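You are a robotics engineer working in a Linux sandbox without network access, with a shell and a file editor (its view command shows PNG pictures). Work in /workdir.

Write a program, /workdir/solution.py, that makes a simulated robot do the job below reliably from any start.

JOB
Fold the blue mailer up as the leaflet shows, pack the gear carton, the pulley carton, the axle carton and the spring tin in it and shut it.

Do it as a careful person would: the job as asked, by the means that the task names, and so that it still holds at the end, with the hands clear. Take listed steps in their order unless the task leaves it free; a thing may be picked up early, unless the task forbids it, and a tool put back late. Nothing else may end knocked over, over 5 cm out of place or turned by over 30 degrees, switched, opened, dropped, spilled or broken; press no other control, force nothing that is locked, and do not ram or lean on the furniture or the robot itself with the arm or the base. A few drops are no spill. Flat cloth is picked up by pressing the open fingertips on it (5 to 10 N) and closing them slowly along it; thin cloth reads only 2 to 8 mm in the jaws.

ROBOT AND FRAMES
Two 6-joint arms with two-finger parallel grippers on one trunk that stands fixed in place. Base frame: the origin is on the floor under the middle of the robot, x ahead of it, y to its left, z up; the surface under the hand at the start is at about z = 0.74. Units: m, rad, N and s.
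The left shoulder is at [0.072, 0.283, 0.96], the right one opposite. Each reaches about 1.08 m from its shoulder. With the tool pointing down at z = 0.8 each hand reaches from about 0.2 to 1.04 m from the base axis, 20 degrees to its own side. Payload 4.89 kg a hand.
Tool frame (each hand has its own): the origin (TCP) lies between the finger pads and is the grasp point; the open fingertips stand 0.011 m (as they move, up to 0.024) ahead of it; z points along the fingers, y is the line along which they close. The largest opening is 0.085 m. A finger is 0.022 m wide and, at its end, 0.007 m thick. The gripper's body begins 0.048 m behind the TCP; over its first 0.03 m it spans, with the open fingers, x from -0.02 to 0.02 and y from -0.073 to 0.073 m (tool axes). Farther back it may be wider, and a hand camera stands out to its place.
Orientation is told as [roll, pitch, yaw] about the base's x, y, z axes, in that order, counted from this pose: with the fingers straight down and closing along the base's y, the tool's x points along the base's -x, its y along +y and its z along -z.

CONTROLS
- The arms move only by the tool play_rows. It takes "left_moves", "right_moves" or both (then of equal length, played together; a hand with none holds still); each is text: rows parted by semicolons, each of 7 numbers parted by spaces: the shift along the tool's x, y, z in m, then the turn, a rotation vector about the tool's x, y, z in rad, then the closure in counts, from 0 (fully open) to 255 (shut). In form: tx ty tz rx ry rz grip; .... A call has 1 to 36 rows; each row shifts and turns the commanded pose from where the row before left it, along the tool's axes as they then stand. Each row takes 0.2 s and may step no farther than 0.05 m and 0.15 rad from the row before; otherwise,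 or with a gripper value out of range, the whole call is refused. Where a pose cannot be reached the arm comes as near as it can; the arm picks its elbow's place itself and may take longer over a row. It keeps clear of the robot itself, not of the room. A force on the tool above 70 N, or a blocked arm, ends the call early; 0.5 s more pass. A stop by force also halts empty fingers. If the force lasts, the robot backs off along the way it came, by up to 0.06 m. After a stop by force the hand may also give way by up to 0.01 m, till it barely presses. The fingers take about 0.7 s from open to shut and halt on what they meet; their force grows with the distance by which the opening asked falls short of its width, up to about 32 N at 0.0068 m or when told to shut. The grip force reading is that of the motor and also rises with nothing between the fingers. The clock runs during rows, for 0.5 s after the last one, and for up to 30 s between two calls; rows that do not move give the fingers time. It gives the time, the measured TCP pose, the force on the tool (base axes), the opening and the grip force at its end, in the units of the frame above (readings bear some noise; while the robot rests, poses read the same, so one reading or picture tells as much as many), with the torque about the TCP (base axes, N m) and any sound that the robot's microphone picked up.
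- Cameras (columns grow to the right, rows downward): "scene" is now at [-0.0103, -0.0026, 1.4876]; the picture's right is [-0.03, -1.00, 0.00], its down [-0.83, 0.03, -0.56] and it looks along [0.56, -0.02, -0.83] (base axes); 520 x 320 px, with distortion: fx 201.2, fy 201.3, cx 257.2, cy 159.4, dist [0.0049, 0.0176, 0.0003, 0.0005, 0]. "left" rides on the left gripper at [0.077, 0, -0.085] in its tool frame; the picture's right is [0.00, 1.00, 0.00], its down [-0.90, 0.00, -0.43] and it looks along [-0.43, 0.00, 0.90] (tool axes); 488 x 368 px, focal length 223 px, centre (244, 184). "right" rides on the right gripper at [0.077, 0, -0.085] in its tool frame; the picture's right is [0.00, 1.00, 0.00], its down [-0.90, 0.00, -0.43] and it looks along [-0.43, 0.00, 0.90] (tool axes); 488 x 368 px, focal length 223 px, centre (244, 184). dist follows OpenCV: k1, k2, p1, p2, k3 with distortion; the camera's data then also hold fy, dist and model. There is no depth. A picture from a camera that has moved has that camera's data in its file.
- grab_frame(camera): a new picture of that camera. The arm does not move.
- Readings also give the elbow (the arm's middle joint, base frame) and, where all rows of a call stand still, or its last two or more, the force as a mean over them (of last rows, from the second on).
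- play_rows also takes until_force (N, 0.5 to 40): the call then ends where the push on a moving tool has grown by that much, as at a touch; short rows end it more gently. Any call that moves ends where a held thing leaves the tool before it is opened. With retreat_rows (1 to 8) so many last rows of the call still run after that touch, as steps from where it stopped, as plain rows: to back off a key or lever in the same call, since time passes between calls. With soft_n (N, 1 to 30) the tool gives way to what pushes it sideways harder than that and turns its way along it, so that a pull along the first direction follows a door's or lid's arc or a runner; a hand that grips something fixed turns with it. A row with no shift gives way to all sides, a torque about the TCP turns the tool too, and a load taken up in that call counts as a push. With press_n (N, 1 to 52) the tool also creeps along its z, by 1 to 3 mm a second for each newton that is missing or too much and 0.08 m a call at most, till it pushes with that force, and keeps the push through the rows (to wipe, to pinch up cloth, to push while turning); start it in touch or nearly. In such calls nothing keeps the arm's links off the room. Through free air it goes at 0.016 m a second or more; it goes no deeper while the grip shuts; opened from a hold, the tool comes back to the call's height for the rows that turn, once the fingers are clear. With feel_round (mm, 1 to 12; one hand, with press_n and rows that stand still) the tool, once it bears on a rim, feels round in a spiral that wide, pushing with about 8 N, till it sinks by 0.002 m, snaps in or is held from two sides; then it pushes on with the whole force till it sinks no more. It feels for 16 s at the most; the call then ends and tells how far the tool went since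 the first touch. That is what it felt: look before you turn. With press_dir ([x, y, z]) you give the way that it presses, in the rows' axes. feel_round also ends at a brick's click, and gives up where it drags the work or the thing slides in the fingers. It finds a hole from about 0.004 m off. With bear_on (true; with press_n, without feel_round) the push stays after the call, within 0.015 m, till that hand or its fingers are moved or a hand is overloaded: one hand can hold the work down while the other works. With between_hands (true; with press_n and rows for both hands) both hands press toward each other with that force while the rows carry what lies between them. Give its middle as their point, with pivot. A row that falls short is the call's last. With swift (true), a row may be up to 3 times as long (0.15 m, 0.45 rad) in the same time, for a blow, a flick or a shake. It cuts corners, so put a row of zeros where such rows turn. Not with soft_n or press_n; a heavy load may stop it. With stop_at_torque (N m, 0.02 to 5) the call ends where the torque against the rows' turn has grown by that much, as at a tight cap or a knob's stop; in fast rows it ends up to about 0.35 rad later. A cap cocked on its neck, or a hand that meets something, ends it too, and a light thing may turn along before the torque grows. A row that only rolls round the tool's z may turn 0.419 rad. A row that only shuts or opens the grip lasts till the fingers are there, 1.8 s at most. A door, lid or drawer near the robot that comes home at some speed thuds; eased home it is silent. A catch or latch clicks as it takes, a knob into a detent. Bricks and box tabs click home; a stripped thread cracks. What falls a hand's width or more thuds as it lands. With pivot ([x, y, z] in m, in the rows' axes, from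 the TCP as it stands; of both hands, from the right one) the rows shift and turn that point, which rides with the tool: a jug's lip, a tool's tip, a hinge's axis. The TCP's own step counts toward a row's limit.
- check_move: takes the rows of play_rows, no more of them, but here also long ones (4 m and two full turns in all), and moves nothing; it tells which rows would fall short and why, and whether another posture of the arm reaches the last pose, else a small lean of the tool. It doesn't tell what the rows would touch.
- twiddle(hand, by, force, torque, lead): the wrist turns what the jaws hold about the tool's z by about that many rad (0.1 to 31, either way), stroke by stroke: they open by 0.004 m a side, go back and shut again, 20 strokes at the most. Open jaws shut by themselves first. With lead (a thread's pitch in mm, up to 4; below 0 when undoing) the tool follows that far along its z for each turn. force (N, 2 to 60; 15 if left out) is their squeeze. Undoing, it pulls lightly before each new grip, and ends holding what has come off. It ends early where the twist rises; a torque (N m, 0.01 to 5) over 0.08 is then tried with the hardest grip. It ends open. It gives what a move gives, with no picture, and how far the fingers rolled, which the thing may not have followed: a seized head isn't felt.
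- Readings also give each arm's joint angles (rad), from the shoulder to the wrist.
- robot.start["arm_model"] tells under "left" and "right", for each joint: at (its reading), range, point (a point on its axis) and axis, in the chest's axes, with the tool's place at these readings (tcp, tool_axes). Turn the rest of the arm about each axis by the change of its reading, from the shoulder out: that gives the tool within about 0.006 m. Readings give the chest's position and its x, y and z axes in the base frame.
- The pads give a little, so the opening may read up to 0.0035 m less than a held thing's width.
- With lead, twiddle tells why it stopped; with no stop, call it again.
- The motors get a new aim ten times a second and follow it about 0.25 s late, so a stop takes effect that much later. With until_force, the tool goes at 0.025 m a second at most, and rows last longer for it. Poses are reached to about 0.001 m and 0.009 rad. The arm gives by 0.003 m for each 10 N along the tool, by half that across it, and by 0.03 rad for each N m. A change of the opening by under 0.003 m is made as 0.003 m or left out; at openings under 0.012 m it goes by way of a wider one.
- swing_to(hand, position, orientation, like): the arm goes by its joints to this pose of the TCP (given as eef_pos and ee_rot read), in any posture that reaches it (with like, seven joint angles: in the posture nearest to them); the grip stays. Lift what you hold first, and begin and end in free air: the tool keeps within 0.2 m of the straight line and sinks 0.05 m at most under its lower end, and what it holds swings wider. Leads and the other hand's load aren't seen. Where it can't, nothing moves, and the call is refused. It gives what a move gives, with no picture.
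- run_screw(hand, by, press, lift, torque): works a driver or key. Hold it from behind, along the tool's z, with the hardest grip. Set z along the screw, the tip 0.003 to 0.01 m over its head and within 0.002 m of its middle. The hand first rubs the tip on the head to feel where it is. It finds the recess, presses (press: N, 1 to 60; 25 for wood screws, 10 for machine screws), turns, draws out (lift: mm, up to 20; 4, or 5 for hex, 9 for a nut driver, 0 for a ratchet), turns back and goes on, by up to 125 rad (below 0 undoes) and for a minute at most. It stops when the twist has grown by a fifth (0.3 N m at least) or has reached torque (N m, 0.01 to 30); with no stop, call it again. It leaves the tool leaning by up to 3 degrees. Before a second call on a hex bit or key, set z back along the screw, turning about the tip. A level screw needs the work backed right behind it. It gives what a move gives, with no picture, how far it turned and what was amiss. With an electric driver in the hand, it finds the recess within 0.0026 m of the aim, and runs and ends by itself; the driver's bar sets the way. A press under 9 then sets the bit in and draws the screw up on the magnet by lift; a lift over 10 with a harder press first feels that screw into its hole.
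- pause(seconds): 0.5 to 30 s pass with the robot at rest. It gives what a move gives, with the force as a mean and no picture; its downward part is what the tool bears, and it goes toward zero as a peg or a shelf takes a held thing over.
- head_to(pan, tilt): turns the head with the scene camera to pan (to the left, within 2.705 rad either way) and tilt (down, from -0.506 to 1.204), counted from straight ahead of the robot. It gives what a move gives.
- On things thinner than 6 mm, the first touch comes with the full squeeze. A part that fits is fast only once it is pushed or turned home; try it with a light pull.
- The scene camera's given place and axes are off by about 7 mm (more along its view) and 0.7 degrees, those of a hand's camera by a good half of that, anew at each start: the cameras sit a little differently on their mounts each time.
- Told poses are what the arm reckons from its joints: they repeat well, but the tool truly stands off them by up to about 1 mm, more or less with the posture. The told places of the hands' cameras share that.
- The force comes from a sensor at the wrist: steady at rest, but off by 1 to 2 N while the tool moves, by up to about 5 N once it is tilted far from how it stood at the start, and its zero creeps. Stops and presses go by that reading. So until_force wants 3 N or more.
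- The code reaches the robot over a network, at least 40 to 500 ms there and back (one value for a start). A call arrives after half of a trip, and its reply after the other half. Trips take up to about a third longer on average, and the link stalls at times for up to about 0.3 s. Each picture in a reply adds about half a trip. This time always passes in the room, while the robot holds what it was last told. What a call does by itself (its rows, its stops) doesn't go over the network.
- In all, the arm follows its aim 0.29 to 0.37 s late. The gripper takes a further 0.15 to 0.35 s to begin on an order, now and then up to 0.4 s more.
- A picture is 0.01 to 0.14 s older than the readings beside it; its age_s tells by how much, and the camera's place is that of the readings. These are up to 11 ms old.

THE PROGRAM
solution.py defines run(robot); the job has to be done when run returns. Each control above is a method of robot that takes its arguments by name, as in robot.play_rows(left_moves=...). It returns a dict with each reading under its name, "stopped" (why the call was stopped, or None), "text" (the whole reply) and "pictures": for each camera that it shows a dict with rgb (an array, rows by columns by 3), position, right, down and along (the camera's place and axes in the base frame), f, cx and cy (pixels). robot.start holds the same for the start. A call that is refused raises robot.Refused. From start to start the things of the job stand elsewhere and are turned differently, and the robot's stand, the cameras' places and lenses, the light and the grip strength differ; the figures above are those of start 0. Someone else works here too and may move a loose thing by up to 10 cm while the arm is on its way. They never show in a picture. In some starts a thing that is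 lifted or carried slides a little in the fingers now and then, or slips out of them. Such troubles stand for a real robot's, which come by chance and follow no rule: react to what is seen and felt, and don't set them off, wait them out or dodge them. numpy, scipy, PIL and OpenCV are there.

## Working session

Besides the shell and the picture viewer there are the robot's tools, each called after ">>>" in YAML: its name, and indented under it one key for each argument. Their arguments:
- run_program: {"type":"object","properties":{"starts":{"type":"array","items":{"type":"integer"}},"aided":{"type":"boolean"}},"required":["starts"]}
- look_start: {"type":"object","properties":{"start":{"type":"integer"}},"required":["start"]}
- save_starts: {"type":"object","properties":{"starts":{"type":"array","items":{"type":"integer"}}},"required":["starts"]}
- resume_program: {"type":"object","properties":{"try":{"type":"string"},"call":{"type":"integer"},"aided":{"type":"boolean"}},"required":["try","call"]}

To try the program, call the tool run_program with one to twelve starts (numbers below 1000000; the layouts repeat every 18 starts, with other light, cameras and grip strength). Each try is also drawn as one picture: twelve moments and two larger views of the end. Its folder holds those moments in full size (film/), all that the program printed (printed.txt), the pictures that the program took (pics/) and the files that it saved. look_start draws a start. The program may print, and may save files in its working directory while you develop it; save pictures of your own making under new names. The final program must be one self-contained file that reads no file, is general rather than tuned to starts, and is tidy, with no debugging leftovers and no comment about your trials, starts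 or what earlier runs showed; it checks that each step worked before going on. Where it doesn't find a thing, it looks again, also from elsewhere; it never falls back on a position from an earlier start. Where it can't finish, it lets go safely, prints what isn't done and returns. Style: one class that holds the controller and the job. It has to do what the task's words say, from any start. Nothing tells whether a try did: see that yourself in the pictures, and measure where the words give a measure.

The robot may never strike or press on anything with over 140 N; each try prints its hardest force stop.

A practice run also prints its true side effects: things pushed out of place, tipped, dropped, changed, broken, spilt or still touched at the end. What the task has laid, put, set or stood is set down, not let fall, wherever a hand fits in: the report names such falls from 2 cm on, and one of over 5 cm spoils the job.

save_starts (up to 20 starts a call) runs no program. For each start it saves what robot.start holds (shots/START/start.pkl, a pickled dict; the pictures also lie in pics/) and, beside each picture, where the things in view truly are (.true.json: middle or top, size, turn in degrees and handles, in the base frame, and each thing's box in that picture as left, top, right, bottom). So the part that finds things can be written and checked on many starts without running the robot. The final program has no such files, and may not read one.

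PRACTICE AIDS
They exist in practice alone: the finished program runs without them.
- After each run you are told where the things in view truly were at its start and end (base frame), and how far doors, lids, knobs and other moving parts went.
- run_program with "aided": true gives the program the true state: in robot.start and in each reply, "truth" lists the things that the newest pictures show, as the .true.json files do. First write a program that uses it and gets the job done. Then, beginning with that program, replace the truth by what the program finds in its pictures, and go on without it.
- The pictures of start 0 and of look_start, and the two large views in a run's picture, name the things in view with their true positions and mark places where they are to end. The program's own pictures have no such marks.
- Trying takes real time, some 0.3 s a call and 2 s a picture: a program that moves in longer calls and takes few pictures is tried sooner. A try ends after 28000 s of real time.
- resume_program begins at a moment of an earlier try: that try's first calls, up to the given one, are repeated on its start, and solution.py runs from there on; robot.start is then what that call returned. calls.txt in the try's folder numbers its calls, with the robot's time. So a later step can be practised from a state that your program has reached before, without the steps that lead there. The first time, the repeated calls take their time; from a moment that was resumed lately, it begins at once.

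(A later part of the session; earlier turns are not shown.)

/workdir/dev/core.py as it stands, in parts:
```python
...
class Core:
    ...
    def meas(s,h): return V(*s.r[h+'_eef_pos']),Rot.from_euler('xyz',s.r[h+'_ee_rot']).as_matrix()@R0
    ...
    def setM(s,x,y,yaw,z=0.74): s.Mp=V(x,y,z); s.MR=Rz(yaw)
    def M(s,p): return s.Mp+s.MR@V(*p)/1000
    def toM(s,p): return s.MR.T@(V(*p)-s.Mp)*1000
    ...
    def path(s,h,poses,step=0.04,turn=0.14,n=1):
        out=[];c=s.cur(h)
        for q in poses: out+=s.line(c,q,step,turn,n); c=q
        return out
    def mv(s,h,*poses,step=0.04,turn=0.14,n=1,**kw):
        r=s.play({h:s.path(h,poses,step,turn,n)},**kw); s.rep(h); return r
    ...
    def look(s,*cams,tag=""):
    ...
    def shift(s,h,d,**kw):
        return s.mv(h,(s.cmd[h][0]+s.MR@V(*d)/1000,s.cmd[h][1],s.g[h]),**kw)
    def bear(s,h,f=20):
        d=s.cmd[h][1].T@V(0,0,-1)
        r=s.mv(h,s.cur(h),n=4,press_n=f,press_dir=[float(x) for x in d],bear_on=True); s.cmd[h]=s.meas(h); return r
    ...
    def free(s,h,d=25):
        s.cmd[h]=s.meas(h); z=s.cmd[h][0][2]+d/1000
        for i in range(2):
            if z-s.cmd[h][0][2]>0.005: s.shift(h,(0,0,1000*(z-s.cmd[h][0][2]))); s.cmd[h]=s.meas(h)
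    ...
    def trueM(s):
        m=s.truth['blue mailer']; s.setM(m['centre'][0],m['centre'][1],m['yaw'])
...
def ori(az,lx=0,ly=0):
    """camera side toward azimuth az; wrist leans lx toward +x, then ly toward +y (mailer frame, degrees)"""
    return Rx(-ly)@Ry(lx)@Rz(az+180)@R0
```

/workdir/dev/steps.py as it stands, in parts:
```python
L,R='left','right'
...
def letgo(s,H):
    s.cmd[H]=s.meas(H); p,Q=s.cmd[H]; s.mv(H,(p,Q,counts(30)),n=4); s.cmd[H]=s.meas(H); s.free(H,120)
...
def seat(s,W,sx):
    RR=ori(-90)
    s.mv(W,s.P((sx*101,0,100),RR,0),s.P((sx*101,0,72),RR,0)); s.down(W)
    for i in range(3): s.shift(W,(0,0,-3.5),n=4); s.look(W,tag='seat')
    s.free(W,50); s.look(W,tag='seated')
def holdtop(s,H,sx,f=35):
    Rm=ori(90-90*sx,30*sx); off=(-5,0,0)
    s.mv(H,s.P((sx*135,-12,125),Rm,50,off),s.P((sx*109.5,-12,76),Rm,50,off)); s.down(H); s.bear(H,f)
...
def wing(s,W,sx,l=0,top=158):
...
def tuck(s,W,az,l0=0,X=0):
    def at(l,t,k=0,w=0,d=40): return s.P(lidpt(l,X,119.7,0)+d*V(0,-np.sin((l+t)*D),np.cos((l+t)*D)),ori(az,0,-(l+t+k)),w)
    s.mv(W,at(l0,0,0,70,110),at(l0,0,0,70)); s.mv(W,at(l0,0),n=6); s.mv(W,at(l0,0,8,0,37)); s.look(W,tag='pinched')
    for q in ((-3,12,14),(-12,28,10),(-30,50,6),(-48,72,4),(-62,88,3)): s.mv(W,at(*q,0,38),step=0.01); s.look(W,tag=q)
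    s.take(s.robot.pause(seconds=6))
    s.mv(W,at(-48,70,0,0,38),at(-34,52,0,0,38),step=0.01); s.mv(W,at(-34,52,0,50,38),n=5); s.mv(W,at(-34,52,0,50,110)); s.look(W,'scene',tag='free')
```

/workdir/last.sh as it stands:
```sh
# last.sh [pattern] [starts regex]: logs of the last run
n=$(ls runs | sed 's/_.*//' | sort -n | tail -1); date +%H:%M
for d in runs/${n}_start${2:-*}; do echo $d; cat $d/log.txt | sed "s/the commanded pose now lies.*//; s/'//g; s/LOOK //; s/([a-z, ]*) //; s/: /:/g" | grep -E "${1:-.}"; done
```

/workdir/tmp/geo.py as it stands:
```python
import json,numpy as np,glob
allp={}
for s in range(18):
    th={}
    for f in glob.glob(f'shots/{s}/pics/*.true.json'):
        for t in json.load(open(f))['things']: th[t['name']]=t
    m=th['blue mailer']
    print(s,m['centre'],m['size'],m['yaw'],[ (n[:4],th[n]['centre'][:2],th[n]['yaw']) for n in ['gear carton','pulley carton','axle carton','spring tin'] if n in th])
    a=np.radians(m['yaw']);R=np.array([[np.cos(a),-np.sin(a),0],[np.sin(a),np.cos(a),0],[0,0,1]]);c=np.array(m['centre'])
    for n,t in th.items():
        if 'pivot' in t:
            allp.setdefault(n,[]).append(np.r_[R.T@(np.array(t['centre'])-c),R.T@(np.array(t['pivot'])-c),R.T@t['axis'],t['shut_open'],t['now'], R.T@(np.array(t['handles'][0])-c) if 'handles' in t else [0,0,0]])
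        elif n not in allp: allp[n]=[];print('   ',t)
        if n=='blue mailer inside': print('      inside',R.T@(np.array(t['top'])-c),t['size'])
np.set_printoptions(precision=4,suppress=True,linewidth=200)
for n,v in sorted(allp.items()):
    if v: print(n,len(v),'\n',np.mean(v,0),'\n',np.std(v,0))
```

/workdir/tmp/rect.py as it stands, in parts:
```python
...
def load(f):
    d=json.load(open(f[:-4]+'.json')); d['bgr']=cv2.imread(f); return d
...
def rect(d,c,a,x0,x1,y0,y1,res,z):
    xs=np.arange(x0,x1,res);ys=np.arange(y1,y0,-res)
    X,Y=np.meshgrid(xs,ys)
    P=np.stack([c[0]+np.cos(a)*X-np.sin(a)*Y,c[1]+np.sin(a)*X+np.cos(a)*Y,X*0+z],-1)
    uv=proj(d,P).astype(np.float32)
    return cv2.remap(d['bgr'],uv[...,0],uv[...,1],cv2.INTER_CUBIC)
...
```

```bash
cd /workdir && sh last.sh | cut -c1-220
```

```text
18:38
runs/030_start10
#2  {lwt:78.0, liw:101.2, low:89.7, lbe:89.5, fw:89.6, rfe:89.2} @591 -126 1 y-52 t0
#3 r 240.0 0.3 150.4 e -0.0 0.5 0.4 F -0.2 0.0 -0.1 w0 o 0 -1 0
#4 l -104.2 -29.7 150.6 e -0.2 0.2 0.6 F 0.4 -0.4 0.2 w0 o -0 -0 0
#5 l -100.6 0.1 72.5 e 0.4 0.0 0.5 F 0.1 -0.5 0.8 w0 o -0 0 -1
   ! heard:click, click
   SOUND heard:click, click
#6* l -100.3 0.3 66.3 e 0.7 0.2 0.0 F -0.0 -0.4 1.7 w0 o -0 1 -1
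#7 l -100.1 0.2 66.0 e 0.9 0.2 3.2 F -0.6 -0.6 6.9 w0 o -1 0 -0
#8 seat {lwt:80.8, liw:98.5, low:89.9, lfe:89.6, lbe:89.6, fw:89.6, bw:87.9} @0 0 1 y-52 t0
#9 l -99.9 0.2 65.1 e 1.0 0.1 5.8 F 0.4 -0.8 14.6 w0 o -0 0 -1
#10 seat {lwt:83.1, liw:96.2, low:90.0, lfe:89.8, lbe:89.6, fw:89.6, bw:88.0} @0 0 1 y-52 t0
#11 l -99.2 0.1 64.1 e 1.7 0.1 8.3 F -0.3 -0.9 19.3 w0 o -1 0 -0
#12 seat {lwt:93.9, liw:86.5, low:90.4, lfe:90.0, lbe:90.0, fw:89.6, bw:88.0} @0 0 1 y-52 t0
#13 l -101.1 0.1 104.9 e -1.8 -0.0 -9.2 F 0.1 -0.3 0.1 w0 o -0 0 -1
#14 l -101.0 0.0 114.5 e 0.1 -0.1 0.4 F -0.2 -0.9 0.4 w0 o -1 0 -0
#15 seated {lwt:92.8, liw:86.6, low:89.6, lbe:89.5, fw:89.6, bw:88.0} @-1 1 1 y-52 t0
#16 l -150.4 -59.7 200.5 e -0.5 0.4 0.5 F 0.5 -0.4 1.0 w0 o -0 0 -0
#17 l -44.7 -61.4 37.9 e 0.3 0.1 -0.2 F -0.4 -0.8 0.7 w36 o -0 0 -0
#18 l -44.3 -61.6 38.5 e 0.7 0.0 0.5 F -0.1 -0.4 1.3 w3 o -0 0 -0
#19 l -43.9 -61.4 37.3 e 0.9 0.1 -0.7 F -1.8 -2.1 16.2 w3 o -0 0 0
#20 held {fw:90.2, lwt:92.7, liw:86.6, low:89.6, bw:88.1, rfe:89.2} @0 0 2 y-52 t0
#21 r 250.1 -1.2 6.9 e -0.4 -1.0 -0.1 F -0.3 0.5 0.4 w0 o -2 -3 18
#22* r 249.8 -1.3 -0.2 e -0.7 -1.2 0.0 F -0.7 0.3 0.6 w0 o -2 -2 16
#23 r 245.5 -1.0 -0.2 e -0.0 -0.9 0.5 F 0.8 -0.1 1.2 w0 o -4 -1 19
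#24 r 244.4 -1.0 -0.4 e 0.7 -0.8 0.3 F 1.8 1.2 1.7 w0 o -5 -1 18
#25 r 244.2 -1.0 -0.4 e 1.6 -0.9 0.3 F 4.3 2.0 1.0 w0 o -5 -1 19
#26 r 244.0 -1.0 -0.4 e 2.1 -0.8 0.3 F 6.3 0.3 1.2 w0 o -5 -1 20
edge [238.5136  -0.9518  -0.4269]
#27 r 218.5 -0.9 56.1 e 0.9 -0.8 -0.5 F 2.8 0.1 0.5 w0 o -2 -2 16
#28 S50 {riw:16.3, fw:90.3, lwt:92.7, liw:86.7, rwt:31.1, low:89.6, row:6.4, rfe:89.2, rbe:88.1} @-1 1 2 y-52 t0
#29 r 252.3 -1.3 4.0 e -0.2 -1.2 0.0 F -0.8 -0.2 0.5 w0 o -2 -1 18
#30 rest {riw:5.4, fw:90.3, lwt:92.7, rwt:14.7, liw:86.7, low:89.6, bw:88.1} @-1 1 2 y-52 t0
#31 r 182.6 -1.1 73.4 e 0.5 -0.9 0.2 F 0.8 -0.3 0.3 w0 o -0 -0 18
#32 22,68 {riw:16.6, fw:90.2, rwt:54.4, lwt:92.7, liw:86.7, low:89.6, row:19.6, rfe:89.2, rbe:88.1} @-1 1 2 y-52 t0
#33 r 69.3 -0.9 82.3 e 0.1 -0.7 0.1 F -0.4 0.7 1.6 w0 o -1 -1 16
#34 91,72 {riw:14.5, rwt:58.1, fw:90.2, lwt:92.7, liw:86.7, row:88.4, low:89.6, rfe:89.5, rbe:89.4} @-1 1 2 y-52 t0
#35 r 75.6 -0.8 81.6 e -0.6 -0.7 0.1 F -0.9 -0.4 1.4 w11 o -1 -0 16
#36 r 71.7 -0.8 81.4 e -0.4 -0.7 -0.3 F 0.4 -0.6 0.8 w20 o -0 -0 16
#37 r 74.7 -0.8 81.9 e -0.7 -0.7 -0.3 F -1.6 0.1 1.5 w31 o -1 -0 17
#38 r 77.9 -0.7 82.5 e -0.9 -0.6 -0.2 F -0.7 0.3 1.6 w40 o -1 -1 19
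#39 r 81.3 -0.7 83.0 e -0.8 -0.6 -0.0 F -1.5 0.3 1.2 w50 o -1 -1 19
#40 r 84.5 -0.6 83.0 e -0.9 -0.5 -0.6 F -1.2 0.3 0.9 w60 o 0 -1 18
#41 r 87.9 -0.5 83.8 e -1.0 -0.4 -0.3 F -1.1 -0.3 0.6 w71 o -1 -1 17
#42 open {riw:13.4, rwt:63.2, fw:90.2, row:88.5, rfe:89.5, rbe:89.4, lwt:92.7, liw:86.7, low:89.6} @-1 1 2 y-52 t0
#43 r 81.8 -1.2 68.9 e -0.7 -1.1 -0.5 F -0.3 0.3 1.1 w65 o -1 -1 17
#44 (90, 65) {riw:14.2, rwt:74.1, fw:90.2, row:90.4, rfe:90.0, rbe:90.0, lwt:92.6, liw:86.7, low:89.6} @-1 1 2 y-52 t0
#45 r 80.5 -1.0 55.0 e -1.1 -0.9 0.3 F -0.1 -0.4 1.5 w62 o -0 -1 16
#46 (105, 62) {riw:14.2, rwt:87.4, row:90.3, fw:90.2, rfe:89.9, rbe:89.9, lwt:92.6, liw:86.7, low:89.6} @-1 1 2 y-52 t0
#47 r 81.3 -1.1 41.1 e -1.3 -1.0 0.2 F 0.4 0.7 2.5 w55 o -0 -1 17
#48 (120, 55) {riw:16.5, rwt:99.2, row:90.4, rfe:90.3, rbe:90.2, fw:90.2, lwt:92.6, liw:86.7, low:89.6} @-1 1 1 y-52 t0
#49 r 84.5 -0.9 31.4 e -1.2 -0.8 0.7 F 0.4 0.5 3.4 w48 o -1 -1 17
#50 (132, 49) {riw:29.2, rwt:99.6, row:90.4, rfe:90.0, rbe:90.0, fw:90.2, lwt:92.6, liw:86.7, low:89.6} @-1 1 1 y-52 t0
   ! stopped in row 5 (right hand):the held thing left the tool; the commanded pose is now the
#51* r 87.8 -1.5 22.6 e 0.0 0.0 0.0 F -1.9 1.2 1.7 w41 o -2 -1 17
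#52 r 89.8 -0.2 23.6 e 0.2 -0.2 0.7 F -2.5 -0.6 0.6 w42 o -2 -1 18
#53 (144, 41) {riw:43.4, row:90.3, rwt:99.1, rfe:89.8, rbe:89.8, fw:90.2, lwt:92.6, liw:86.7, low:89.6} @-1 1 2 y-52 t0
#54 r 92.8 0.6 19.9 e 0.1 0.7 1.1 F -1.4 -0.0 1.5 w36 o -1 -1 18
#55 (152, 35) {riw:51.3, row:90.2, rwt:99.2, rfe:89.8, rbe:89.8, fw:90.2, lwt:92.6, liw:86.7, low:89.6} @-1 1 1 y-52 t0
#56 r 95.4 0.5 16.0 e -0.1 0.5 -0.1 F -2.5 -0.9 -0.2 w31 o -1 -1 16
#57 (159, 29) {riw:58.9, row:90.1, rwt:98.9, rfe:89.7, rbe:89.7, fw:90.2, lwt:92.6, liw:86.7, low:89.6} @-1 1 2 y-52 t0
#58 r 96.9 -0.2 16.5 e -1.8 -0.3 0.7 F -5.9 -0.9 1.5 w26 o -2 1 18
#59 22 {riw:63.8, row:89.1, rwt:97.4, rfe:89.5, rbe:89.5, fw:90.1, lwt:92.6, liw:86.7, low:89.6} @-1 1 1 y-52 t0
#60 r 99.5 -0.1 16.8 e -1.5 -0.1 1.1 F -7.9 -3.2 5.6 w21 o 1 1 18
#61 17 {riw:81.0, row:89.0, rwt:85.2, rfe:89.5, rbe:89.5, fw:90.0, lwt:92.6, liw:86.7, low:89.6} @1 1 1 y-52 t0
#62 r 102.0 -0.0 17.5 e -1.7 -0.1 2.0 F -5.4 -2.7 6.9 w16 o 2 1 17
#63 12 {riw:98.5, row:89.3, rwt:73.8, rfe:89.5, rbe:89.5, fw:90.0, lwt:92.6, liw:86.7, low:89.6} @1 1 1 y-52 t0
#64 r 105.1 0.0 17.5 e 0.5 0.1 2.1 F -1.8 -1.1 6.3 w9 o -0 -1 18
#65 pinch {riw:109.7, row:90.0, rwt:70.4, rfe:89.6, rbe:89.6, fw:90.0, lwt:92.6, liw:86.7, low:89.6} @1 1 1 y-52 t0
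#66 r 105.0 0.4 13.6 e 0.5 0.5 -0.4 F -0.6 0.6 -0.7 w30 o -0 -1 16
#67 r 104.8 0.3 109.9 e 0.2 0.3 -0.2 F -0.4 0.2 -1.1 w30 o -0 -0 16
#68 free {fw:90.0, rwt:78.7, lwt:92.6, liw:86.7, low:89.6, riw:100.6, row:89.7, rfe:89.6, rbe:89.5} @1 1 2 y-52 t0
#69 l -43.0 -61.5 32.5 e 1.3 0.7 -4.9 F -4.0 -1.7 34.6 w3 o -0 0 -1
#70 r 230.1 79.9 200.6 e 0.1 -0.1 0.7 F -2.5 0.5 -1.0 w0 o -5 -1 34
   ! right hand out of reach, approached as far as the arm can:row 1 (row 1:joint 3 at its en
#71 r 224.3 93.0 188.8 e 0.0 0.0 0.0 F -2.4 0.5 -0.1 w60 o -3 -0 34
#72 wing0 {fw:90.1, lwt:92.6, liw:86.7, low:89.6, bw:88.3, rfe:89.6, riw:99.7} @0 0 2 y-52 t0
#73 r 147.5 94.0 133.2 e 0.5 -0.5 -1.2 F -3.1 0.0 -0.2 w60 o -1 -1 34
#74 behind {fw:90.1, liw:86.8, lwt:92.6, low:89.6, rwt:79.7, bw:88.3, rbe:89.5, row:89.6} @0 0 2 y-52 t0
#75 r 142.9 88.5 133.0 e 0.6 -0.8 -1.4 F -3.3 0.4 0.1 w60 o -1 -1 35
#76 12 {fw:90.1, liw:86.8, lwt:92.6, low:89.6, rwt:79.8, rbe:89.5, bw:88.3, row:89.6, riw:99.4} @0 0 2 y-52 t0
#77 r 138.9 78.9 133.8 e 0.3 -1.0 -0.6 F -3.6 -0.2 0.1 w60 o -1 -1 34
#78 25 {fw:90.1, liw:86.8, lwt:92.6, low:89.6, rwt:79.9, rbe:89.5, bw:88.3, row:89.6, riw:99.4} @0 0 2 y-52 t0
#79 r 131.7 70.4 133.8 e 0.6 0.2 -0.6 F -2.9 0.5 0.2 w60 o -2 -1 35
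#80 40 {fw:90.1, liw:86.8, lwt:92.6, low:89.6, rwt:79.9, rbe:89.5, row:89.6, bw:88.3, riw:99.3} @0 0 2 y-52 t0
#81 r 97.1 48.1 133.7 e 0.9 -0.9 -0.7 F -3.0 0.2 0.1 w60 o -1 -1 34
#82 100 {fw:90.1, liw:86.8, lwt:92.6, low:89.6, rwt:80.0, rbe:89.5, lbe:89.5, riw:99.3} @0 0 2 y-52 t0
#83 r 87.8 44.6 134.1 e 0.6 -0.2 -0.4 F -3.2 1.0 -0.1 w50 o -1 -1 34
#84 (112, 49) {fw:90.1, liw:86.8, lwt:92.6, low:89.6, rwt:80.0, rbe:89.5, lbe:89.5, riw:99.2} @0 0 2 y-52 t0
#85 r 81.9 44.4 134.2 e 3.6 -0.4 -0.3 F 3.4 0.5 -0.1 w43 o -2 -0 33
#86 (124, 43) {rlw:4.9, fw:90.2, liw:86.8, lwt:92.6, low:89.6, rwt:80.1, lbe:89.5, rbe:89.6, riw:99.2} @-0 1 2 y-51 t0
#87 r 77.7 45.9 134.8 e 6.1 0.1 0.2 F 8.0 2.5 0.5 w36 o -2 1 33
#88 (134, 36) {rlw:5.6, fw:90.4, liw:86.8, lwt:92.6, low:89.6, rwt:80.1, lbe:89.6, rbe:89.6, riw:99.1} @-3 4 2 y-49 t1
#89 r 74.5 49.4 135.0 e 8.2 1.3 0.4 F 11.9 4.2 0.6 w32 o -7 3 35
#90 (143, 31) {rlw:5.1, fw:90.6, liw:86.8, lwt:92.5, low:89.6, rwt:80.2, l:3.2, lbe:89.6, rbe:89.6, riw:99.1} @-4 6 3 y-48 t1
#91 r 69.3 51.8 134.9 e 7.0 1.1 0.5 F 10.6 4.2 1.6 w28 o -7 1 32
#92 (151, 26) {rlw:4.3, fw:90.8, liw:86.8, lwt:92.5, low:89.6, rwt:80.2, l:4.8, lbe:89.6, rbe:89.6, riw:99.1} @-8 5 3 y-48 t1
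#93 r 66.7 54.8 135.3 e 7.2 1.4 0.7 F 12.6 4.9 1.7 w23 o -6 4 32
#94 (158, 21) {rlw:3.4, fw:91.0, liw:86.8, low:89.6, lwt:92.5, rwt:80.2, l:5.6, rbe:89.6, riw:99.1, row:89.6} @-9 6 3 y-47 t1
#95 r 69.5 49.8 134.2 e 1.5 -0.1 -0.2 F -1.2 1.1 -0.7 w38 o -7 -3 34
#96 r 81.7 47.5 133.9 e 0.4 0.3 -0.5 F -3.2 0.3 0.5 w50 o -7 -1 32
#97 r 100.5 50.4 134.1 e 0.6 0.3 -0.2 F -3.6 0.1 0.7 w62 o -5 -1 31
#98 r 182.8 52.5 171.9 e 0.4 0.0 0.0 F -3.3 0.2 0.0 w62 o -6 -1 32
#99 free {fw:91.2, liw:86.8, low:89.6, lwt:92.5, bw:91.2, rfe:89.6, rwt:80.2, riw:99.1} @-8 3 2 y-48 t1
#100  {fw:91.2, liw:86.8, low:89.6, lwt:92.5, bw:91.2, rfe:89.6, rwt:80.2, riw:99.1} @-8 3 2 y-48 t1
```

View /workdir/runs/030_start10/film.png

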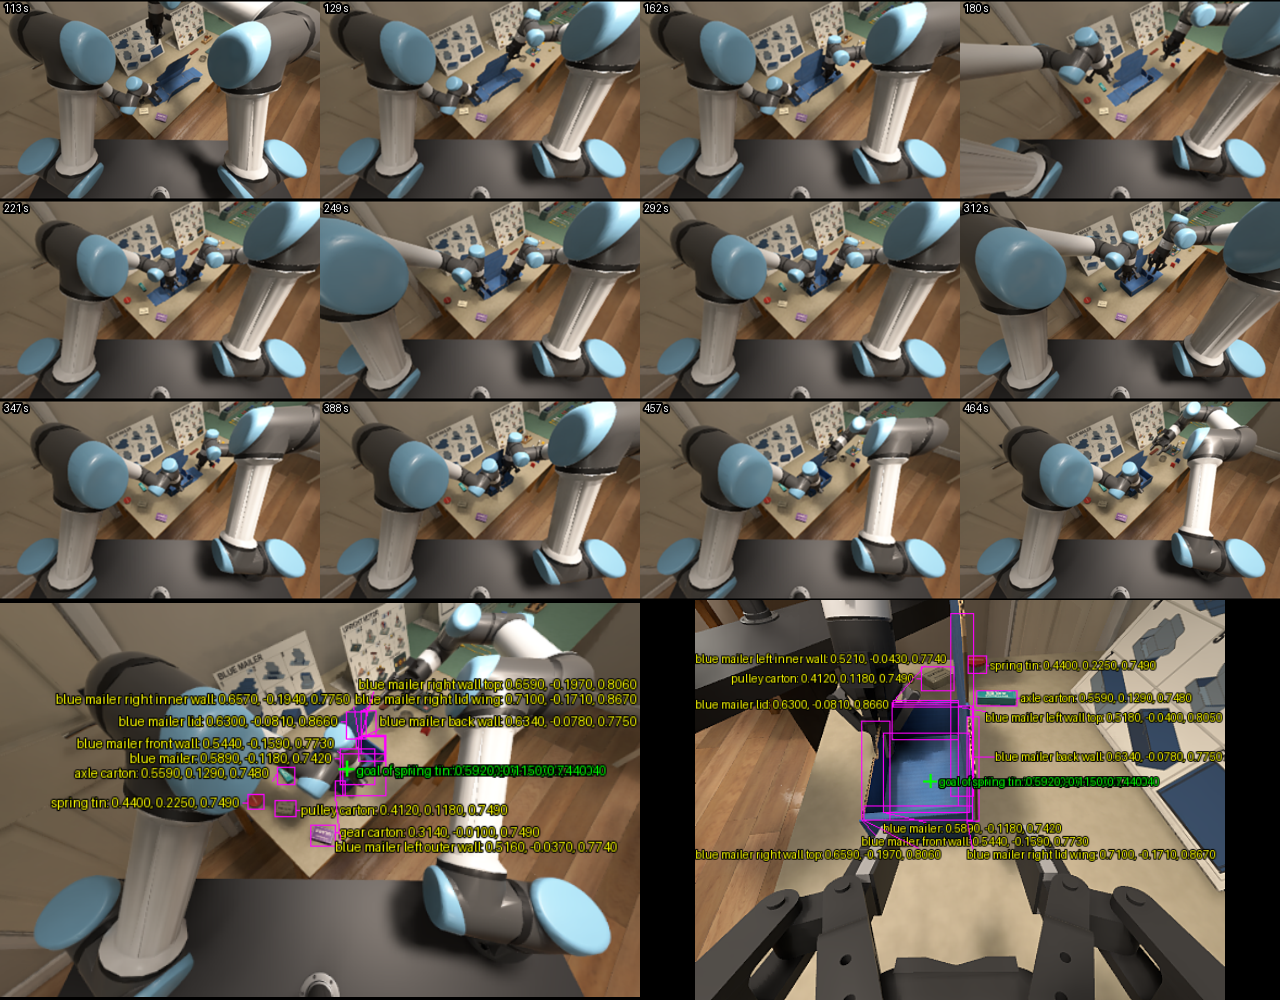

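```bash
cd /workdir
grep -n "" runs/030_start10/calls.txt | sed -n '232,245p' | cut -c1-150; cat tmp/around.py; cat dev/geo.py
```

```text
232:232 411.8 s play_rows
233:233 412.0 s grab_frame
234:234 415.0 s play_rows
235:235 416.4 s play_rows
236:236 416.6 s grab_frame
237:237 418.5 s play_rows
238:238 423.1 s play_rows
239:239 424.7 s play_rows
240:240 425.0 s grab_frame
241:241 428.8 s play_rows
242:242 429.0 s grab_frame
243:243 430.4 s play_rows
244:244 430.6 s grab_frame
245:245 432.1 s play_rows
import json,glob,numpy as np
for s in range(18):
    T={}
    for f in glob.glob(f'shots/{s}/pics/*.true.json'):
        d=json.load(open(f)); d=d['things'] if isinstance(d,dict) else d
        for x in d: T[x['name']]=x
    m=T['blue mailer']; a=np.radians(m['yaw']); R=np.array([[np.cos(a),np.sin(a)],[-np.sin(a),np.cos(a)]])
    o=[]
    for k,x in T.items():
        if k.startswith(('blue mailer','goal')): continue
        c=x.get('centre') or x.get('top') or x.get('middle')
        p=R@(np.array(c[:2])-m['centre'][:2])*1000
        if abs(p[0])<520 and -300<p[1]<560: o.append('%s(%.0f,%.0f,h%.0f)'%(k.replace(' carton','').replace(' ','_')[:14],*p,1000*x['size'][2] if 'size' in x else -1))
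    print(s,' '.join(o))
import numpy as np
from scipy.spatial.transform import Rotation as Rot
def panels():
    P={'b':(None,None,None,[(-108,-61.5),(108,-61.5),(108,61.5),(-108,61.5)])}
    for sy,n in ((-1,'f'),(1,'b')):
        P[n+'w']=('b',(0,61.5*sy),(sy,0),[(-105,61.5*sy),(105,61.5*sy),(105,124.5*sy),(-105,124.5*sy)])
        for sx,m in ((-1,'l'),(1,'r')):
            P[m+n+'e']=(n+'w',(105*sx,0),(0,-sx),[(sx*x,sy*y) for x,y in ((105,65),(160,65),(160,107),(137,120),(105,122))])
    P['l']=('bw',(0,124.5),(1,0),[(-97,124.5),(97,124.5),(97,244.2),(-97,244.2)])
    P['ltfF']=('l',(0,244.2),(1,0),[(-92,244.2),(92,244.2),(92,285),(77,300.5),(-77,300.5),(-92,285)])
    for sx,m in ((-1,'l'),(1,'r')):
        q=lambda a,b,h,k:[(sx*a,-h),(sx*b,-k),(sx*b,k),(sx*a,h)]
        P[m+'ow']=('b',(108*sx,0),(0,-sx),q(108,171.3,62.5,62.5))
        P[m+'wt']=(m+'ow',(171.3*sx,0),(0,-sx),q(171.3,178.2,60,60))
        P[m+'iw']=(m+'wt',(178.2*sx,0),(0,-sx),q(178.2,239,58,55))
        P[m+'lw']=('l',(97*sx,0),(0,-sx),[(sx*x,y) for x,y in ((97,126),(150,177),(150,217),(97,236))])
    return P
PAN=panels()
def frames(A):
    T={}
    for k,(par,pt,ax,_) in PAN.items():
        if par is None: T[k]=(np.eye(3),np.zeros(3)); continue
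        R=Rot.from_rotvec(np.array([*ax,0])*np.radians(A.get(k,0))).as_matrix(); c=np.array([*pt,1.5]); Q,t=T[par]
        T[k]=(Q@R,t+Q@(c-R@c))
    return T
def hull(w):
    """points (tool axes, mm, origin between the tips), with part labels"""
    k=w/85.; pts=[]
    us=[0,10,11,20,30,37,44,51,60,70,80,88,100,112]
    for u in us:
        o=np.interp(u,[0,10,11,37,51,88,112],[5.5+w/2,5.5+w/2,11.5+w/2,12+43*k,31+43*k**.7,62+7*k,42]); i=w/2 if u<=37 else np.interp(u,[37,51,70],[w/2,w/2,0])
        hx=11 if u<=37 else 19.5
        for y in np.linspace(i,o,max(2,int((o-i)/6))):
            for x in (-hx,0,hx):
                for s in (-1,1): pts.append((x,s*y,-u,0 if u<=10 else 1 if u<=37 else 2))
    for u in range(92,260,12):
        r=37.5 if u<170 else 42
        for a in np.arange(0,6.28,0.3): pts.append((r*np.cos(a),r*np.sin(a),-u,3))
    e=np.interp(w,[0,18,31,45,58,72,85.3],[24.5,24.6,23.8,22.2,19.9,16,11.2])
    for u in (80,100,120):
        for x in (40,60,77,95):
            for y in (-25,0,25): pts.append((x,y,-u-e,4))
    return np.array(pts)
PART=['tip','finger','knuckle','body','camera']
def clear(tip,R,w,A,skip=()):
    H=hull(w); W=tip+H[:,:3]@R.T; T=frames(A); best={}
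    for k,(Q,t) in T.items():
        if k in skip: continue
        L=(W-t)@Q; poly=np.array(PAN[k][3],float); e=np.roll(poly,-1,0)-poly
        n=np.stack([e[:,1],-e[:,0]],1); n/=np.linalg.norm(n,axis=1)[:,None]
        if (n[0]@(poly.mean(0)-poly[0]))>0: n=-n
        d=np.max(((L[:,None,:2]-poly)*n).sum(-1),1); dist=np.hypot(np.maximum(d,0),np.maximum(abs(L[:,2]-1.5)-1.5,0))
        thru=(d<0)
        for p in range(5):
            m=H[:,3]==p; v=dist[m].min(); z=L[m&thru,2]
            if len(z) and z.min()<0 and z.max()>3 and p: v=-min(-z.min(),z.max()-3)
            if p not in best or v<best[p][0]: best[p]=(v,k)
    return ' '.join('%s %.0f(%s)'%(PART[p],*best[p]) for p in best if best[p][0]<25)+' z%.0f'%W[H[:,3]>0,2].min()
def dist(tip,R,w,A,parts=(1,2,3,4),skip=()):
    H=hull(w); H=H[np.isin(H[:,3],parts)]; W=tip+H[:,:3]@R.T; out=99
    for k,(Q,t) in frames(A).items():
        if k in skip: continue
        L=(W-t)@Q; poly=np.array(PAN[k][3],float); e=np.roll(poly,-1,0)-poly
        n=np.stack([e[:,1],-e[:,0]],1); n/=np.linalg.norm(n,axis=1)[:,None]
        if (n[0]@(poly.mean(0)-poly[0]))>0: n=-n
        d=np.max(((L[:,None,:2]-poly)*n).sum(-1),1); out=min(out,np.hypot(np.maximum(d,0),np.maximum(abs(L[:,2]-1.5)-1.5,0)).min())
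    return out
def apart(a,b):
    from scipy.spatial import cKDTree
    W=[t+hull(w)[:,:3]@R.T for t,R,w in (a,b)]
    return cKDTree(W[0]).query(W[1])[0].min()
```

```bash
cd /workdir && cat tmp/rect.py; ls shots/3 shots/3/pics; python3 tmp/around.py | cut -c1-330; python3 -c "
import json
d=json.load(open('shots/3/pics/000_scene.true.json')); d=d['things'] if isinstance(d,dict) else d
for x in d: print(x['name'], {k:v for k,v in x.items() if k not in ('name','box')}) if not x['name'].startswith('blue mailer ') else 0
" | cut -c1-200
```

```text
import cv2,numpy as np,json,glob
def load(f):
    d=json.load(open(f[:-4]+'.json')); d['bgr']=cv2.imread(f); return d
def proj(d,P):
    q=(P-np.array(d['position']))@np.array([d['right'],d['down'],d['along']]).T
    return np.stack([d['cx']+d['f']*q[...,0]/q[...,2],d['cy']+d['f']*q[...,1]/q[...,2]],-1)
def rect(d,c,a,x0,x1,y0,y1,res,z):
    xs=np.arange(x0,x1,res);ys=np.arange(y1,y0,-res)
    X,Y=np.meshgrid(xs,ys)
    P=np.stack([c[0]+np.cos(a)*X-np.sin(a)*Y,c[1]+np.sin(a)*X+np.cos(a)*Y,X*0+z],-1)
    uv=proj(d,P).astype(np.float32)
    return cv2.remap(d['bgr'],uv[...,0],uv[...,1],cv2.INTER_CUBIC)
if __name__=='__main__':
    c=[0.668,-0.099];a=np.radians(22)
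    def grid(im,x0,y1,res):
        for x in np.arange(-0.3,0.31,0.02):
            u=int(round((x-x0)/res)); cv2.line(im,(u,0),(u,im.shape[0]),(0,255,255),1); cv2.putText(im,'%d'%round(x*1000),(u+2,12),0,0.45,(255,255,255))
        for y in np.arange(-0.3,0.41,0.02):
            v=int(round((y1-y)/res)); cv2.line(im,(0,v),(im.shape[1],v),(0,255,255),1); cv2.putText(im,'%d'%round(y*1000),(2,v-2),0,0.45,(255,255,255))
    A=rect(load('runs/003_start3/pics/026_left.png'),c,a,-0.26,-0.06,0.04,0.32,0.00025,0.743);B=A.copy();grid(B,-0.26,0.32,0.00025)
    A=cv2.addWeighted(A,.7,B,.3,0)
    C=rect(load('runs/003_start3/pics/029_left.png'),c,a,-0.26,-0.06,-0.14,0.14,0.00025,0.743);B=C.copy();grid(B,-0.26,0.14,0.00025)
    C=cv2.addWeighted(C,.7,B,.3,0)
    h=min(len(A),len(C))
    cv2.imwrite('tmp/a.png',np.hstack([A[:h],C[:h]]))
    a=cv2.imread('runs/003_start3/pics/008_left.png')[::-1,::-1][140:368,150:488]
    b=cv2.imread('runs/003_start3/pics/013_left.png')[::-1,::-1][140:368,0:338+150]
    cv2.imwrite('tmp/b.png',cv2.resize(np.vstack([np.hstack([a,np.zeros((228,150,3),np.uint8)]),b]),None,fx=3,fy=3,interpolation=cv2.INTER_CUBIC))
shots/3:
pics
start.pkl

shots/3/pics:
000_left.json
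000_left.png
000_left.true.json
000_right.json
000_right.png
000_right.true.json
000_scene.json
000_scene.png
000_scene.true.json
0 gear(-192,-199,h18) pulley(-298,-59,h18) axle(-245,-121,h17) spring_tin(-391,-31,h18) red_magnet(310,147,h39)
1 gear(-399,-160,h18) pulley(-277,-143,h18) axle(-364,111,h17) spring_tin(-271,-41,h18)
2 gear(-231,161,h18) pulley(-279,335,h18) axle(-174,314,h17) spring_tin(-337,243,h18) steel_yoke_rin(360,88,h32) brown_bearing_(406,206,h8)
3 gear(-258,171,h18) pulley(-234,307,h18) axle(-165,326,h17) spring_tin(-64,354,h18) leaflet(312,156,h265)
4 gear(-335,102,h18) pulley(-174,342,h18) axle(-233,233,h17) spring_tin(-280,2,h18) leaflet(148,392,h265)
5 gear(-300,47,h18) pulley(-233,-136,h18) axle(-306,130,h17) spring_tin(-272,-30,h18)
6 gear(-302,-1,h18) pulley(-390,52,h18) axle(-288,110,h17) spring_tin(-226,181,h18) leaflet(32,437,h265)
7 gear(-259,-106,h18) pulley(-236,156,h18) axle(-333,166,h17) spring_tin(-232,237,h18) leaflet(37,406,h265)
8 gear(-226,-247,h18) pulley(-331,167,h18) axle(-287,67,h17) spring_tin(-266,-134,h18) leaflet(-115,388,h265) brown_bearing_(344,287,h8)
9 gear(-269,-149,h18) pulley(-344,-66,h18) axle(-322,24,h17) spring_tin(-348,116,h18) leaflet(-167,453,h265)
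10 gear(-257,-146,h18) pulley(-322,-42,h18) axle(-220,133,h17) spring_tin(-368,96,h18)
11 gear(-300,-43,h18) pulley(-290,98,h18) axle(-226,186,h17) spring_tin(-244,288,h18) red_magnet(310,-78,h39) steel_yoke_rin(330,26,h32)
12 gear(-330,-85,h18) pulley(-341,26,h18) axle(-197,162,h17) spring_tin(-261,262,h18) leaflet(-65,475,h265) red_magnet(339,11,h39)
13 gear(235,314,h18) pulley(215,204,h18) axle(319,-24,h17) spring_tin(324,145,h18) leaflet(224,-293,h265) brown_bearing_(-259,-298,h8) steel_yoke_rin(-293,-176,h32)
14 gear(-303,-3,h18) pulley(-184,253,h18) axle(-314,126,h17) spring_tin(-208,128,h18) leaflet(18,427,h265)
15 gear(-309,-248,h18) pulley(-335,17,h18) axle(-285,-118,h17) spring_tin(-177,-263,h18) leaflet(-200,343,h265)
16 gear(-274,-99,h18) pulley(-245,152,h18) axle(-305,39,h17) spring_tin(-296,234,h18)
17 gear(-265,-108,h18) pulley(-367,-36,h18) axle(-431,89,h17) spring_tin(-339,56,h18) leaflet(-182,401,h265)
blue mailer {'centre': [0.668, -0.099, 0.741], 'size': [0.216, 0.123, 0.003], 'yaw': 22.0, 'tilt': 0, 'foot_top_z': [0.74, 0.743]}
gear carton {'centre': [0.365, -0.037, 0.749], 'size': [0.07, 0.048, 0.018], 'yaw': -176.0, 'tilt': 0, 'foot_top_z': [0.74, 0.758]}
pulley carton {'centre': [0.336, 0.098, 0.749], 'size': [0.06, 0.044, 0.018], 'yaw': 85.0, 'tilt': 0, 'foot_top_z': [0.74, 0.758]}
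axle carton {'centre': [0.393, 0.141, 0.748], 'size': [0.08, 0.026, 0.017], 'yaw': -47.0, 'tilt': 0, 'foot_top_z': [0.74, 0.757]}
spring tin {'centre': [0.476, 0.205, 0.749], 'size': [0.052, 0.052, 0.018], 'yaw': -178.0, 'tilt': 0, 'foot_top_z': [0.74, 0.758]}
leaflet {'centre': [0.899, 0.163, 0.873], 'size': [0.42, 0.193, 0.265], 'yaw': -45.0, 'tilt': 0, 'foot_top_z': [0.74, 1.005]}
```

```bash
cd /workdir && cat > tmp/top.py <<'E'
import sys; sys.path.insert(0,'tmp'); sys.path.insert(0,'dev')
from rect import *; from geo import PAN
ims=[]
res=0.0042
for s in range(18):
    im=None
    for c in ('scene','left','right'):
        d=load(f'shots/{s}/pics/000_{c}.png')
        if c=='scene':
            im=rect(d,(0,0),-np.pi/2,-0.7,0.95,0.05,1.35,res,0.74)
    T={}
    for f in glob.glob(f'shots/{s}/pics/*.true.json'):
        d=json.load(open(f)); d=d['things'] if isinstance(d,dict) else d
        for x in d: T[x['name']]=x
    m=T['blue mailer']; a=np.radians(m['yaw']); R=np.array([[np.cos(a),-np.sin(a)],[np.sin(a),np.cos(a)]])
    px=lambda p: np.stack([(0.7-p[...,1])/res,(1.35-p[...,0])/res],-1).astype(np.int32)
    for k,v in PAN.items():
        P=np.array(v[3])/1000@R.T+m['centre'][:2]; cv2.polylines(im,[px(P)],True,(0,255,255),1)
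    for sy in (1,-1): cv2.circle(im,tuple(px(np.array([0.072,0.283*sy]))),int(0.9/res),(0,0,255) if sy>0 else (0,255,0),1)
    cv2.putText(im,str(s),(5,20),0,0.7,(255,255,255),2); ims.append(im)
cv2.imwrite('tmp/a.png',np.vstack([np.hstack(ims[i:i+5]+[ims[0]*0]*(5-len(ims[i:i+5]))) for i in range(0,18,5)]))
E
python3 tmp/top.py
```

```text
(no output)
```

View /workdir/tmp/a.png

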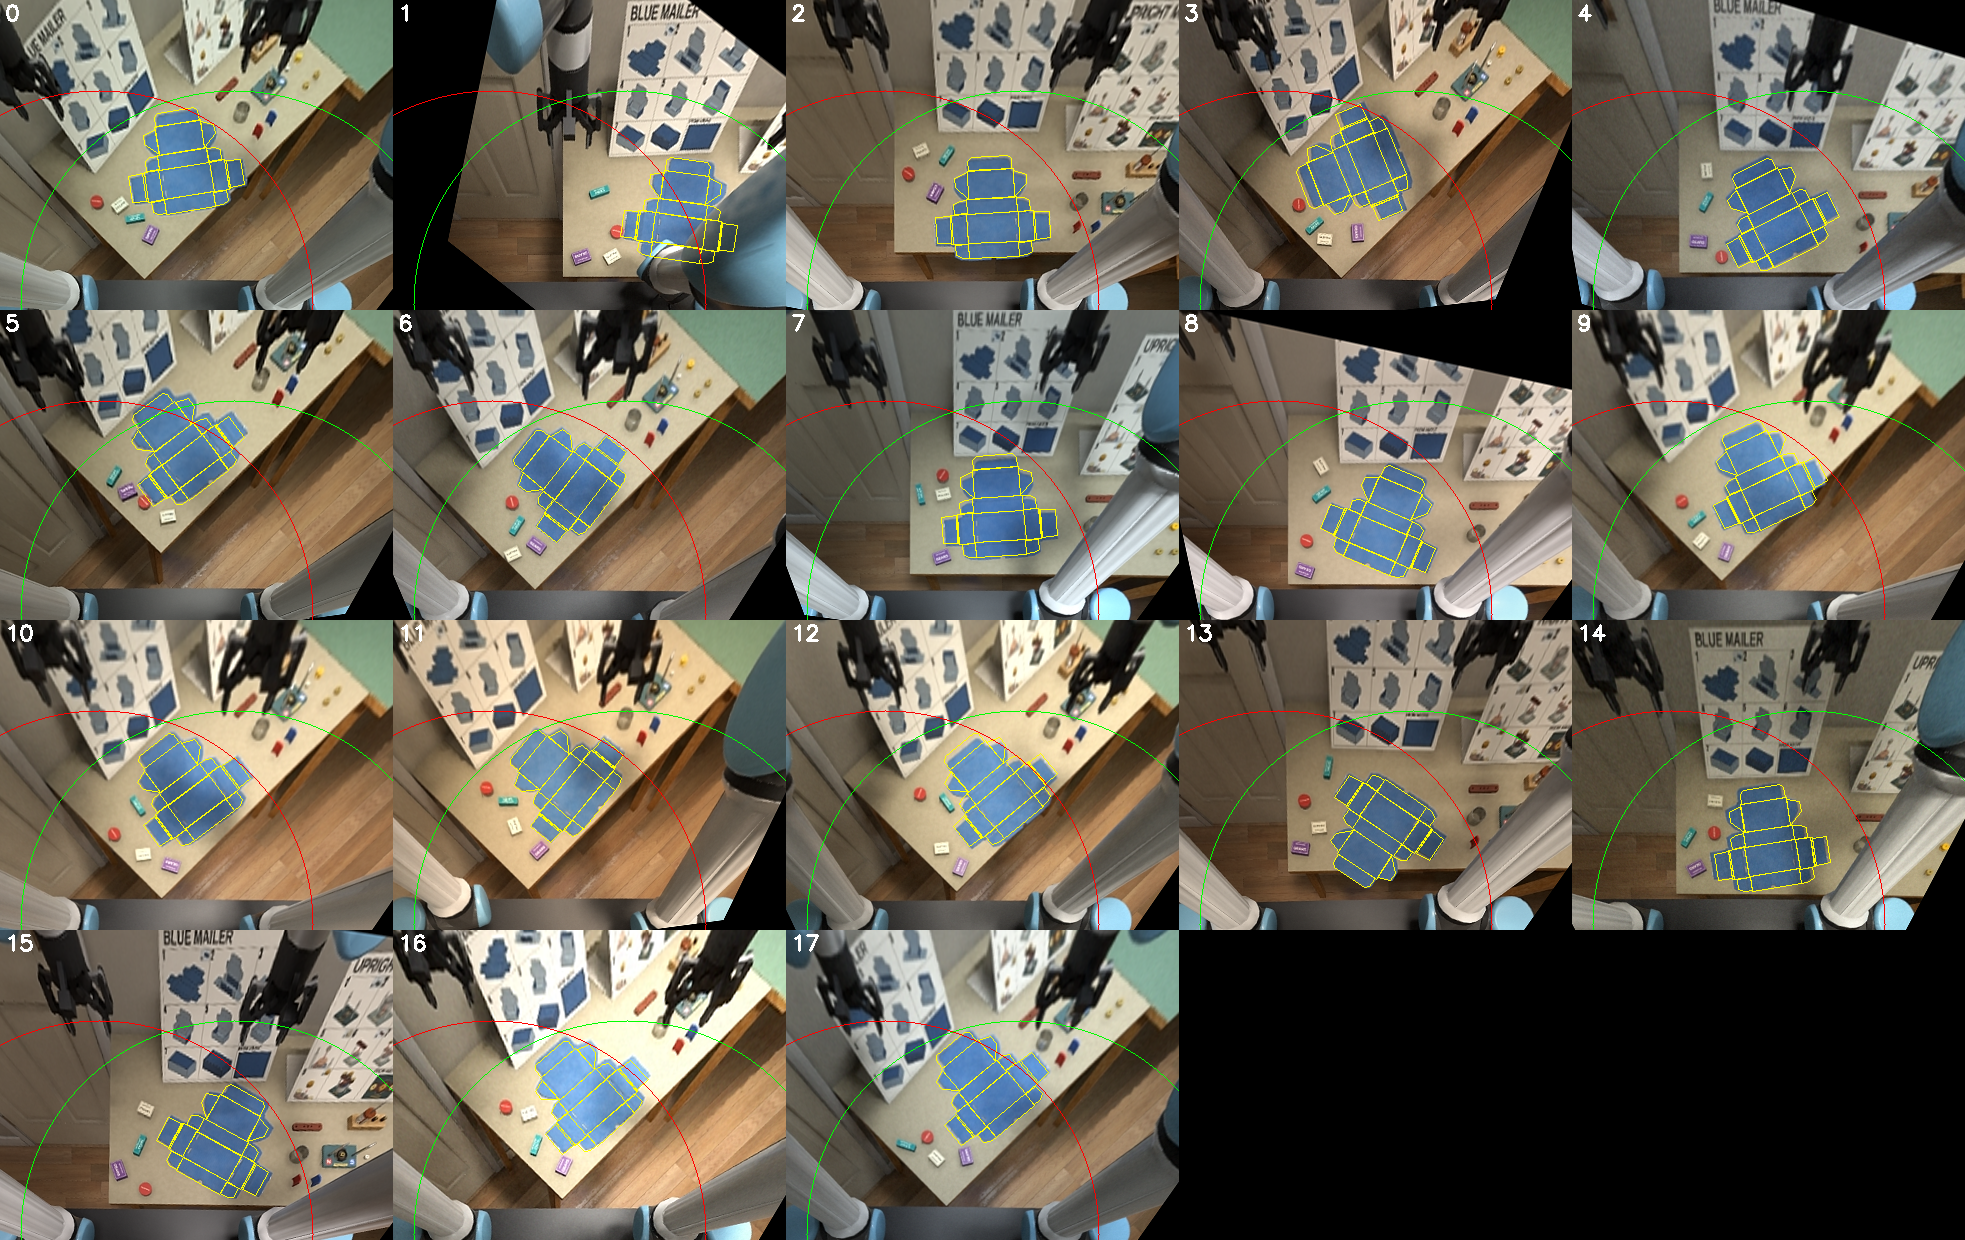

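```bash
cd /workdir && cat > dev/e8.py <<'E'
def run(robot):
    s=Core(robot); s.look(R); s.trueM()
    seat(s,R,1); s.trueM()
    s.mv(R,s.P((160,-20,200),ori(-90)))
    s.free(L,1); s.cmd[L]=s.meas(L); s.shift(L,(0,0,4)); s.cmd[L]=s.meas(L)
    p,Q=s.cmd[L]; pl=s.toM(p); Ql=s.MR.T@Q; s.setM(0.53,-0.07,-70)
    s.mv(L,(s.M(pl),s.MR@Ql,255),step=0.015,turn=0.06); s.bear(L,30); s.look(R,tag='moved'); s.trueM()
    s.mv(R,s.P((200,0,200),ori(-90)),s.P((220,60,220),ori(-135,20)),s.P((230,80,200),ori(180,50)))
    wing(s,R,1); s.look('scene'); s.trueM()
    s.mv(R,s.P((230,20,220),ori(180,20)),s.P((200,-20,200),ori(-90)),s.P((180,-12,160),ori(0,30),50)); holdtop(s,R,1); s.look(L,tag='holdtop'); s.trueM()
    letgo(s,L); s.mv(L,s.P((-200,-20,200),ori(-90)),s.P((-220,60,220),ori(-45,-20)),s.P((-230,80,200),ori(0,-50)))
    wing(s,L,-1); s.look('scene'); s.trueM()
    s.mv(L,s.P((-230,60,320),ori(0,-20)),s.P((-100,60,340),ori(90+45),70),s.P((0,61,330),ori(180),70)) if 0 else 0
    s.mv(L,s.P((-230,60,320),ori(0,-20)),s.P((-170,60,340),ori(-90),70),s.P((-80,61,340),ori(-180),70))
    tuck(s,L,180)
E
cat dev/core.py dev/steps.py dev/e8.py > solution.py
```

```text
(no output)
```

>>> resume_program:
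  try: "030_start10"
  call: 236
  aided: true

```text
start 10: the program ran to its end; ended at 590 s after 111 calls; force stops 0; side effects: none; picture: runs/031_start10/film.png
truly, at the start (base frame, m): blue mailer middle [0.585, -0.127, 0.741], turned -53.0 degrees; gear carton middle [0.314, -0.01, 0.749], turned 73.0 degrees; blue mailer inside top [0.589, -0.124, 0.743], turned -53.0 degrees; pulley carton middle [0.357, 0.105, 0.749], turned -82.0 degrees; axle carton middle [0.559, 0.129, 0.748], turned -146.0 degrees; spring tin middle [0.44, 0.225, 0.749], turned -146.0 degrees; blue mailer front wall middle [0.512, -0.183, 0.741], turned to 0.0 degrees (shut 90.0, open 0.0); blue mailer right front ear middle [0.593, -0.288, 0.741], turned to -0.0 degrees (shut 90.0, open 0.0); blue mailer left front ear middle [0.432, -0.077, 0.741], turned to -0.0 degrees (shut 90.0, open 0.0); blue mailer right outer wall middle [0.671, -0.238, 0.741], turned to 0.0 degrees (shut 90.0, open 0.0); blue mailer left outer wall middle [0.5, -0.016, 0.741], turned to 0.0 degrees (shut 90.0, open 0.0); blue mailer back wall middle [0.659, -0.07, 0.741], turned to -0.0 degrees (shut 90.0, open 0.0); blue mailer left lid wing middle [0.66, 0.081, 0.741], turned to 0.0 degrees (shut 90.0, open 0.0); blue mailer right wall top middle [0.692, -0.266, 0.741], turned to 0.0 degrees (shut 90.0, open 0.0); blue mailer left wall top middle [0.479, 0.012, 0.741], turned to 0.0 degrees (shut 90.0, open 0.0); blue mailer left back ear middle [0.578, 0.034, 0.741], turned to 0.0 degrees (shut 90.0, open 0.0)
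truly, at the end (base frame, m): blue mailer middle [0.616, -0.035, 0.825], turned -67.0 degrees; gear carton middle [0.314, -0.01, 0.749], turned 73.0 degrees; blue mailer inside top [0.615, -0.036, 0.821], turned -67.0 degrees; pulley carton middle [0.412, 0.118, 0.749], turned -99.0 degrees; axle carton middle [0.559, 0.129, 0.748], turned -146.0 degrees; spring tin middle [0.44, 0.225, 0.749], turned -146.0 degrees; blue mailer right outer wall middle [0.684, -0.125, 0.81], turned to 89.6 degrees (shut 90.0, open 0.0); blue mailer right inner wall middle [0.681, -0.118, 0.81], turned to 87.6 degrees (shut 90.0, open 0.0); blue mailer front wall middle [0.669, -0.013, 0.864], turned to 89.8 degrees (shut 90.0, open 0.0); blue mailer right lid wing middle [0.733, -0.09, 0.765], turned to 92.5 degrees (shut 90.0, open 0.0); blue mailer lid middle [0.695, -0.002, 0.742], turned to 27.9 degrees (shut 90.0, open 0.0); blue mailer left inner wall middle [0.602, 0.069, 0.81], turned to 85.3 degrees (shut 90.0, open 0.0); blue mailer left outer wall middle [0.6, 0.075, 0.81], turned to 89.6 degrees (shut 90.0, open 0.0); blue mailer tuck flap middle [0.77, 0.029, 0.76], turned to 42.1 degrees (shut 90.0, open 0.0); blue mailer left lid wing middle [0.65, 0.109, 0.745], turned to 9.4 degrees (shut 90.0, open 0.0); red magnet middle [0.784, -0.438, 0.759], turned -45.0 degrees
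truly, parts that move: blue mailer front wall turns from 90 (shut) to 0 (open) degrees: 0 at the start, 0 to 91.2 on the way, 89.8 at the end; blue mailer right front ear turns from 90 (shut) to 0 (open) degrees: -0 at the start, -0 to 91 on the way, 89.5 at the end; blue mailer left front ear turns from 90 (shut) to 0 (open) degrees: -0 at the start, -0 to 90 on the way, 89.5 at the end; blue mailer right outer wall turns from 90 (shut) to 0 (open) degrees: 0 at the start, 0 to 90.4 on the way, 89.6 at the end; blue mailer left outer wall turns from 90 (shut) to 0 (open) degrees: 0 at the start, 0 to 90.4 on the way, 89.6 at the end; blue mailer back wall turns from 90 (shut) to 0 (open) degrees: -0 at the start, -0 to 91.2 on the way, 90.7 at the end; blue mailer left lid wing turns from 90 (shut) to 0 (open) degrees: 0 at the start, 0 to 92.4 on the way, 9.4 at the end; blue mailer right wall top turns from 90 (shut) to 0 (open) degrees: 0 at the start, 0 to 92 on the way, 91.7 at the end
```

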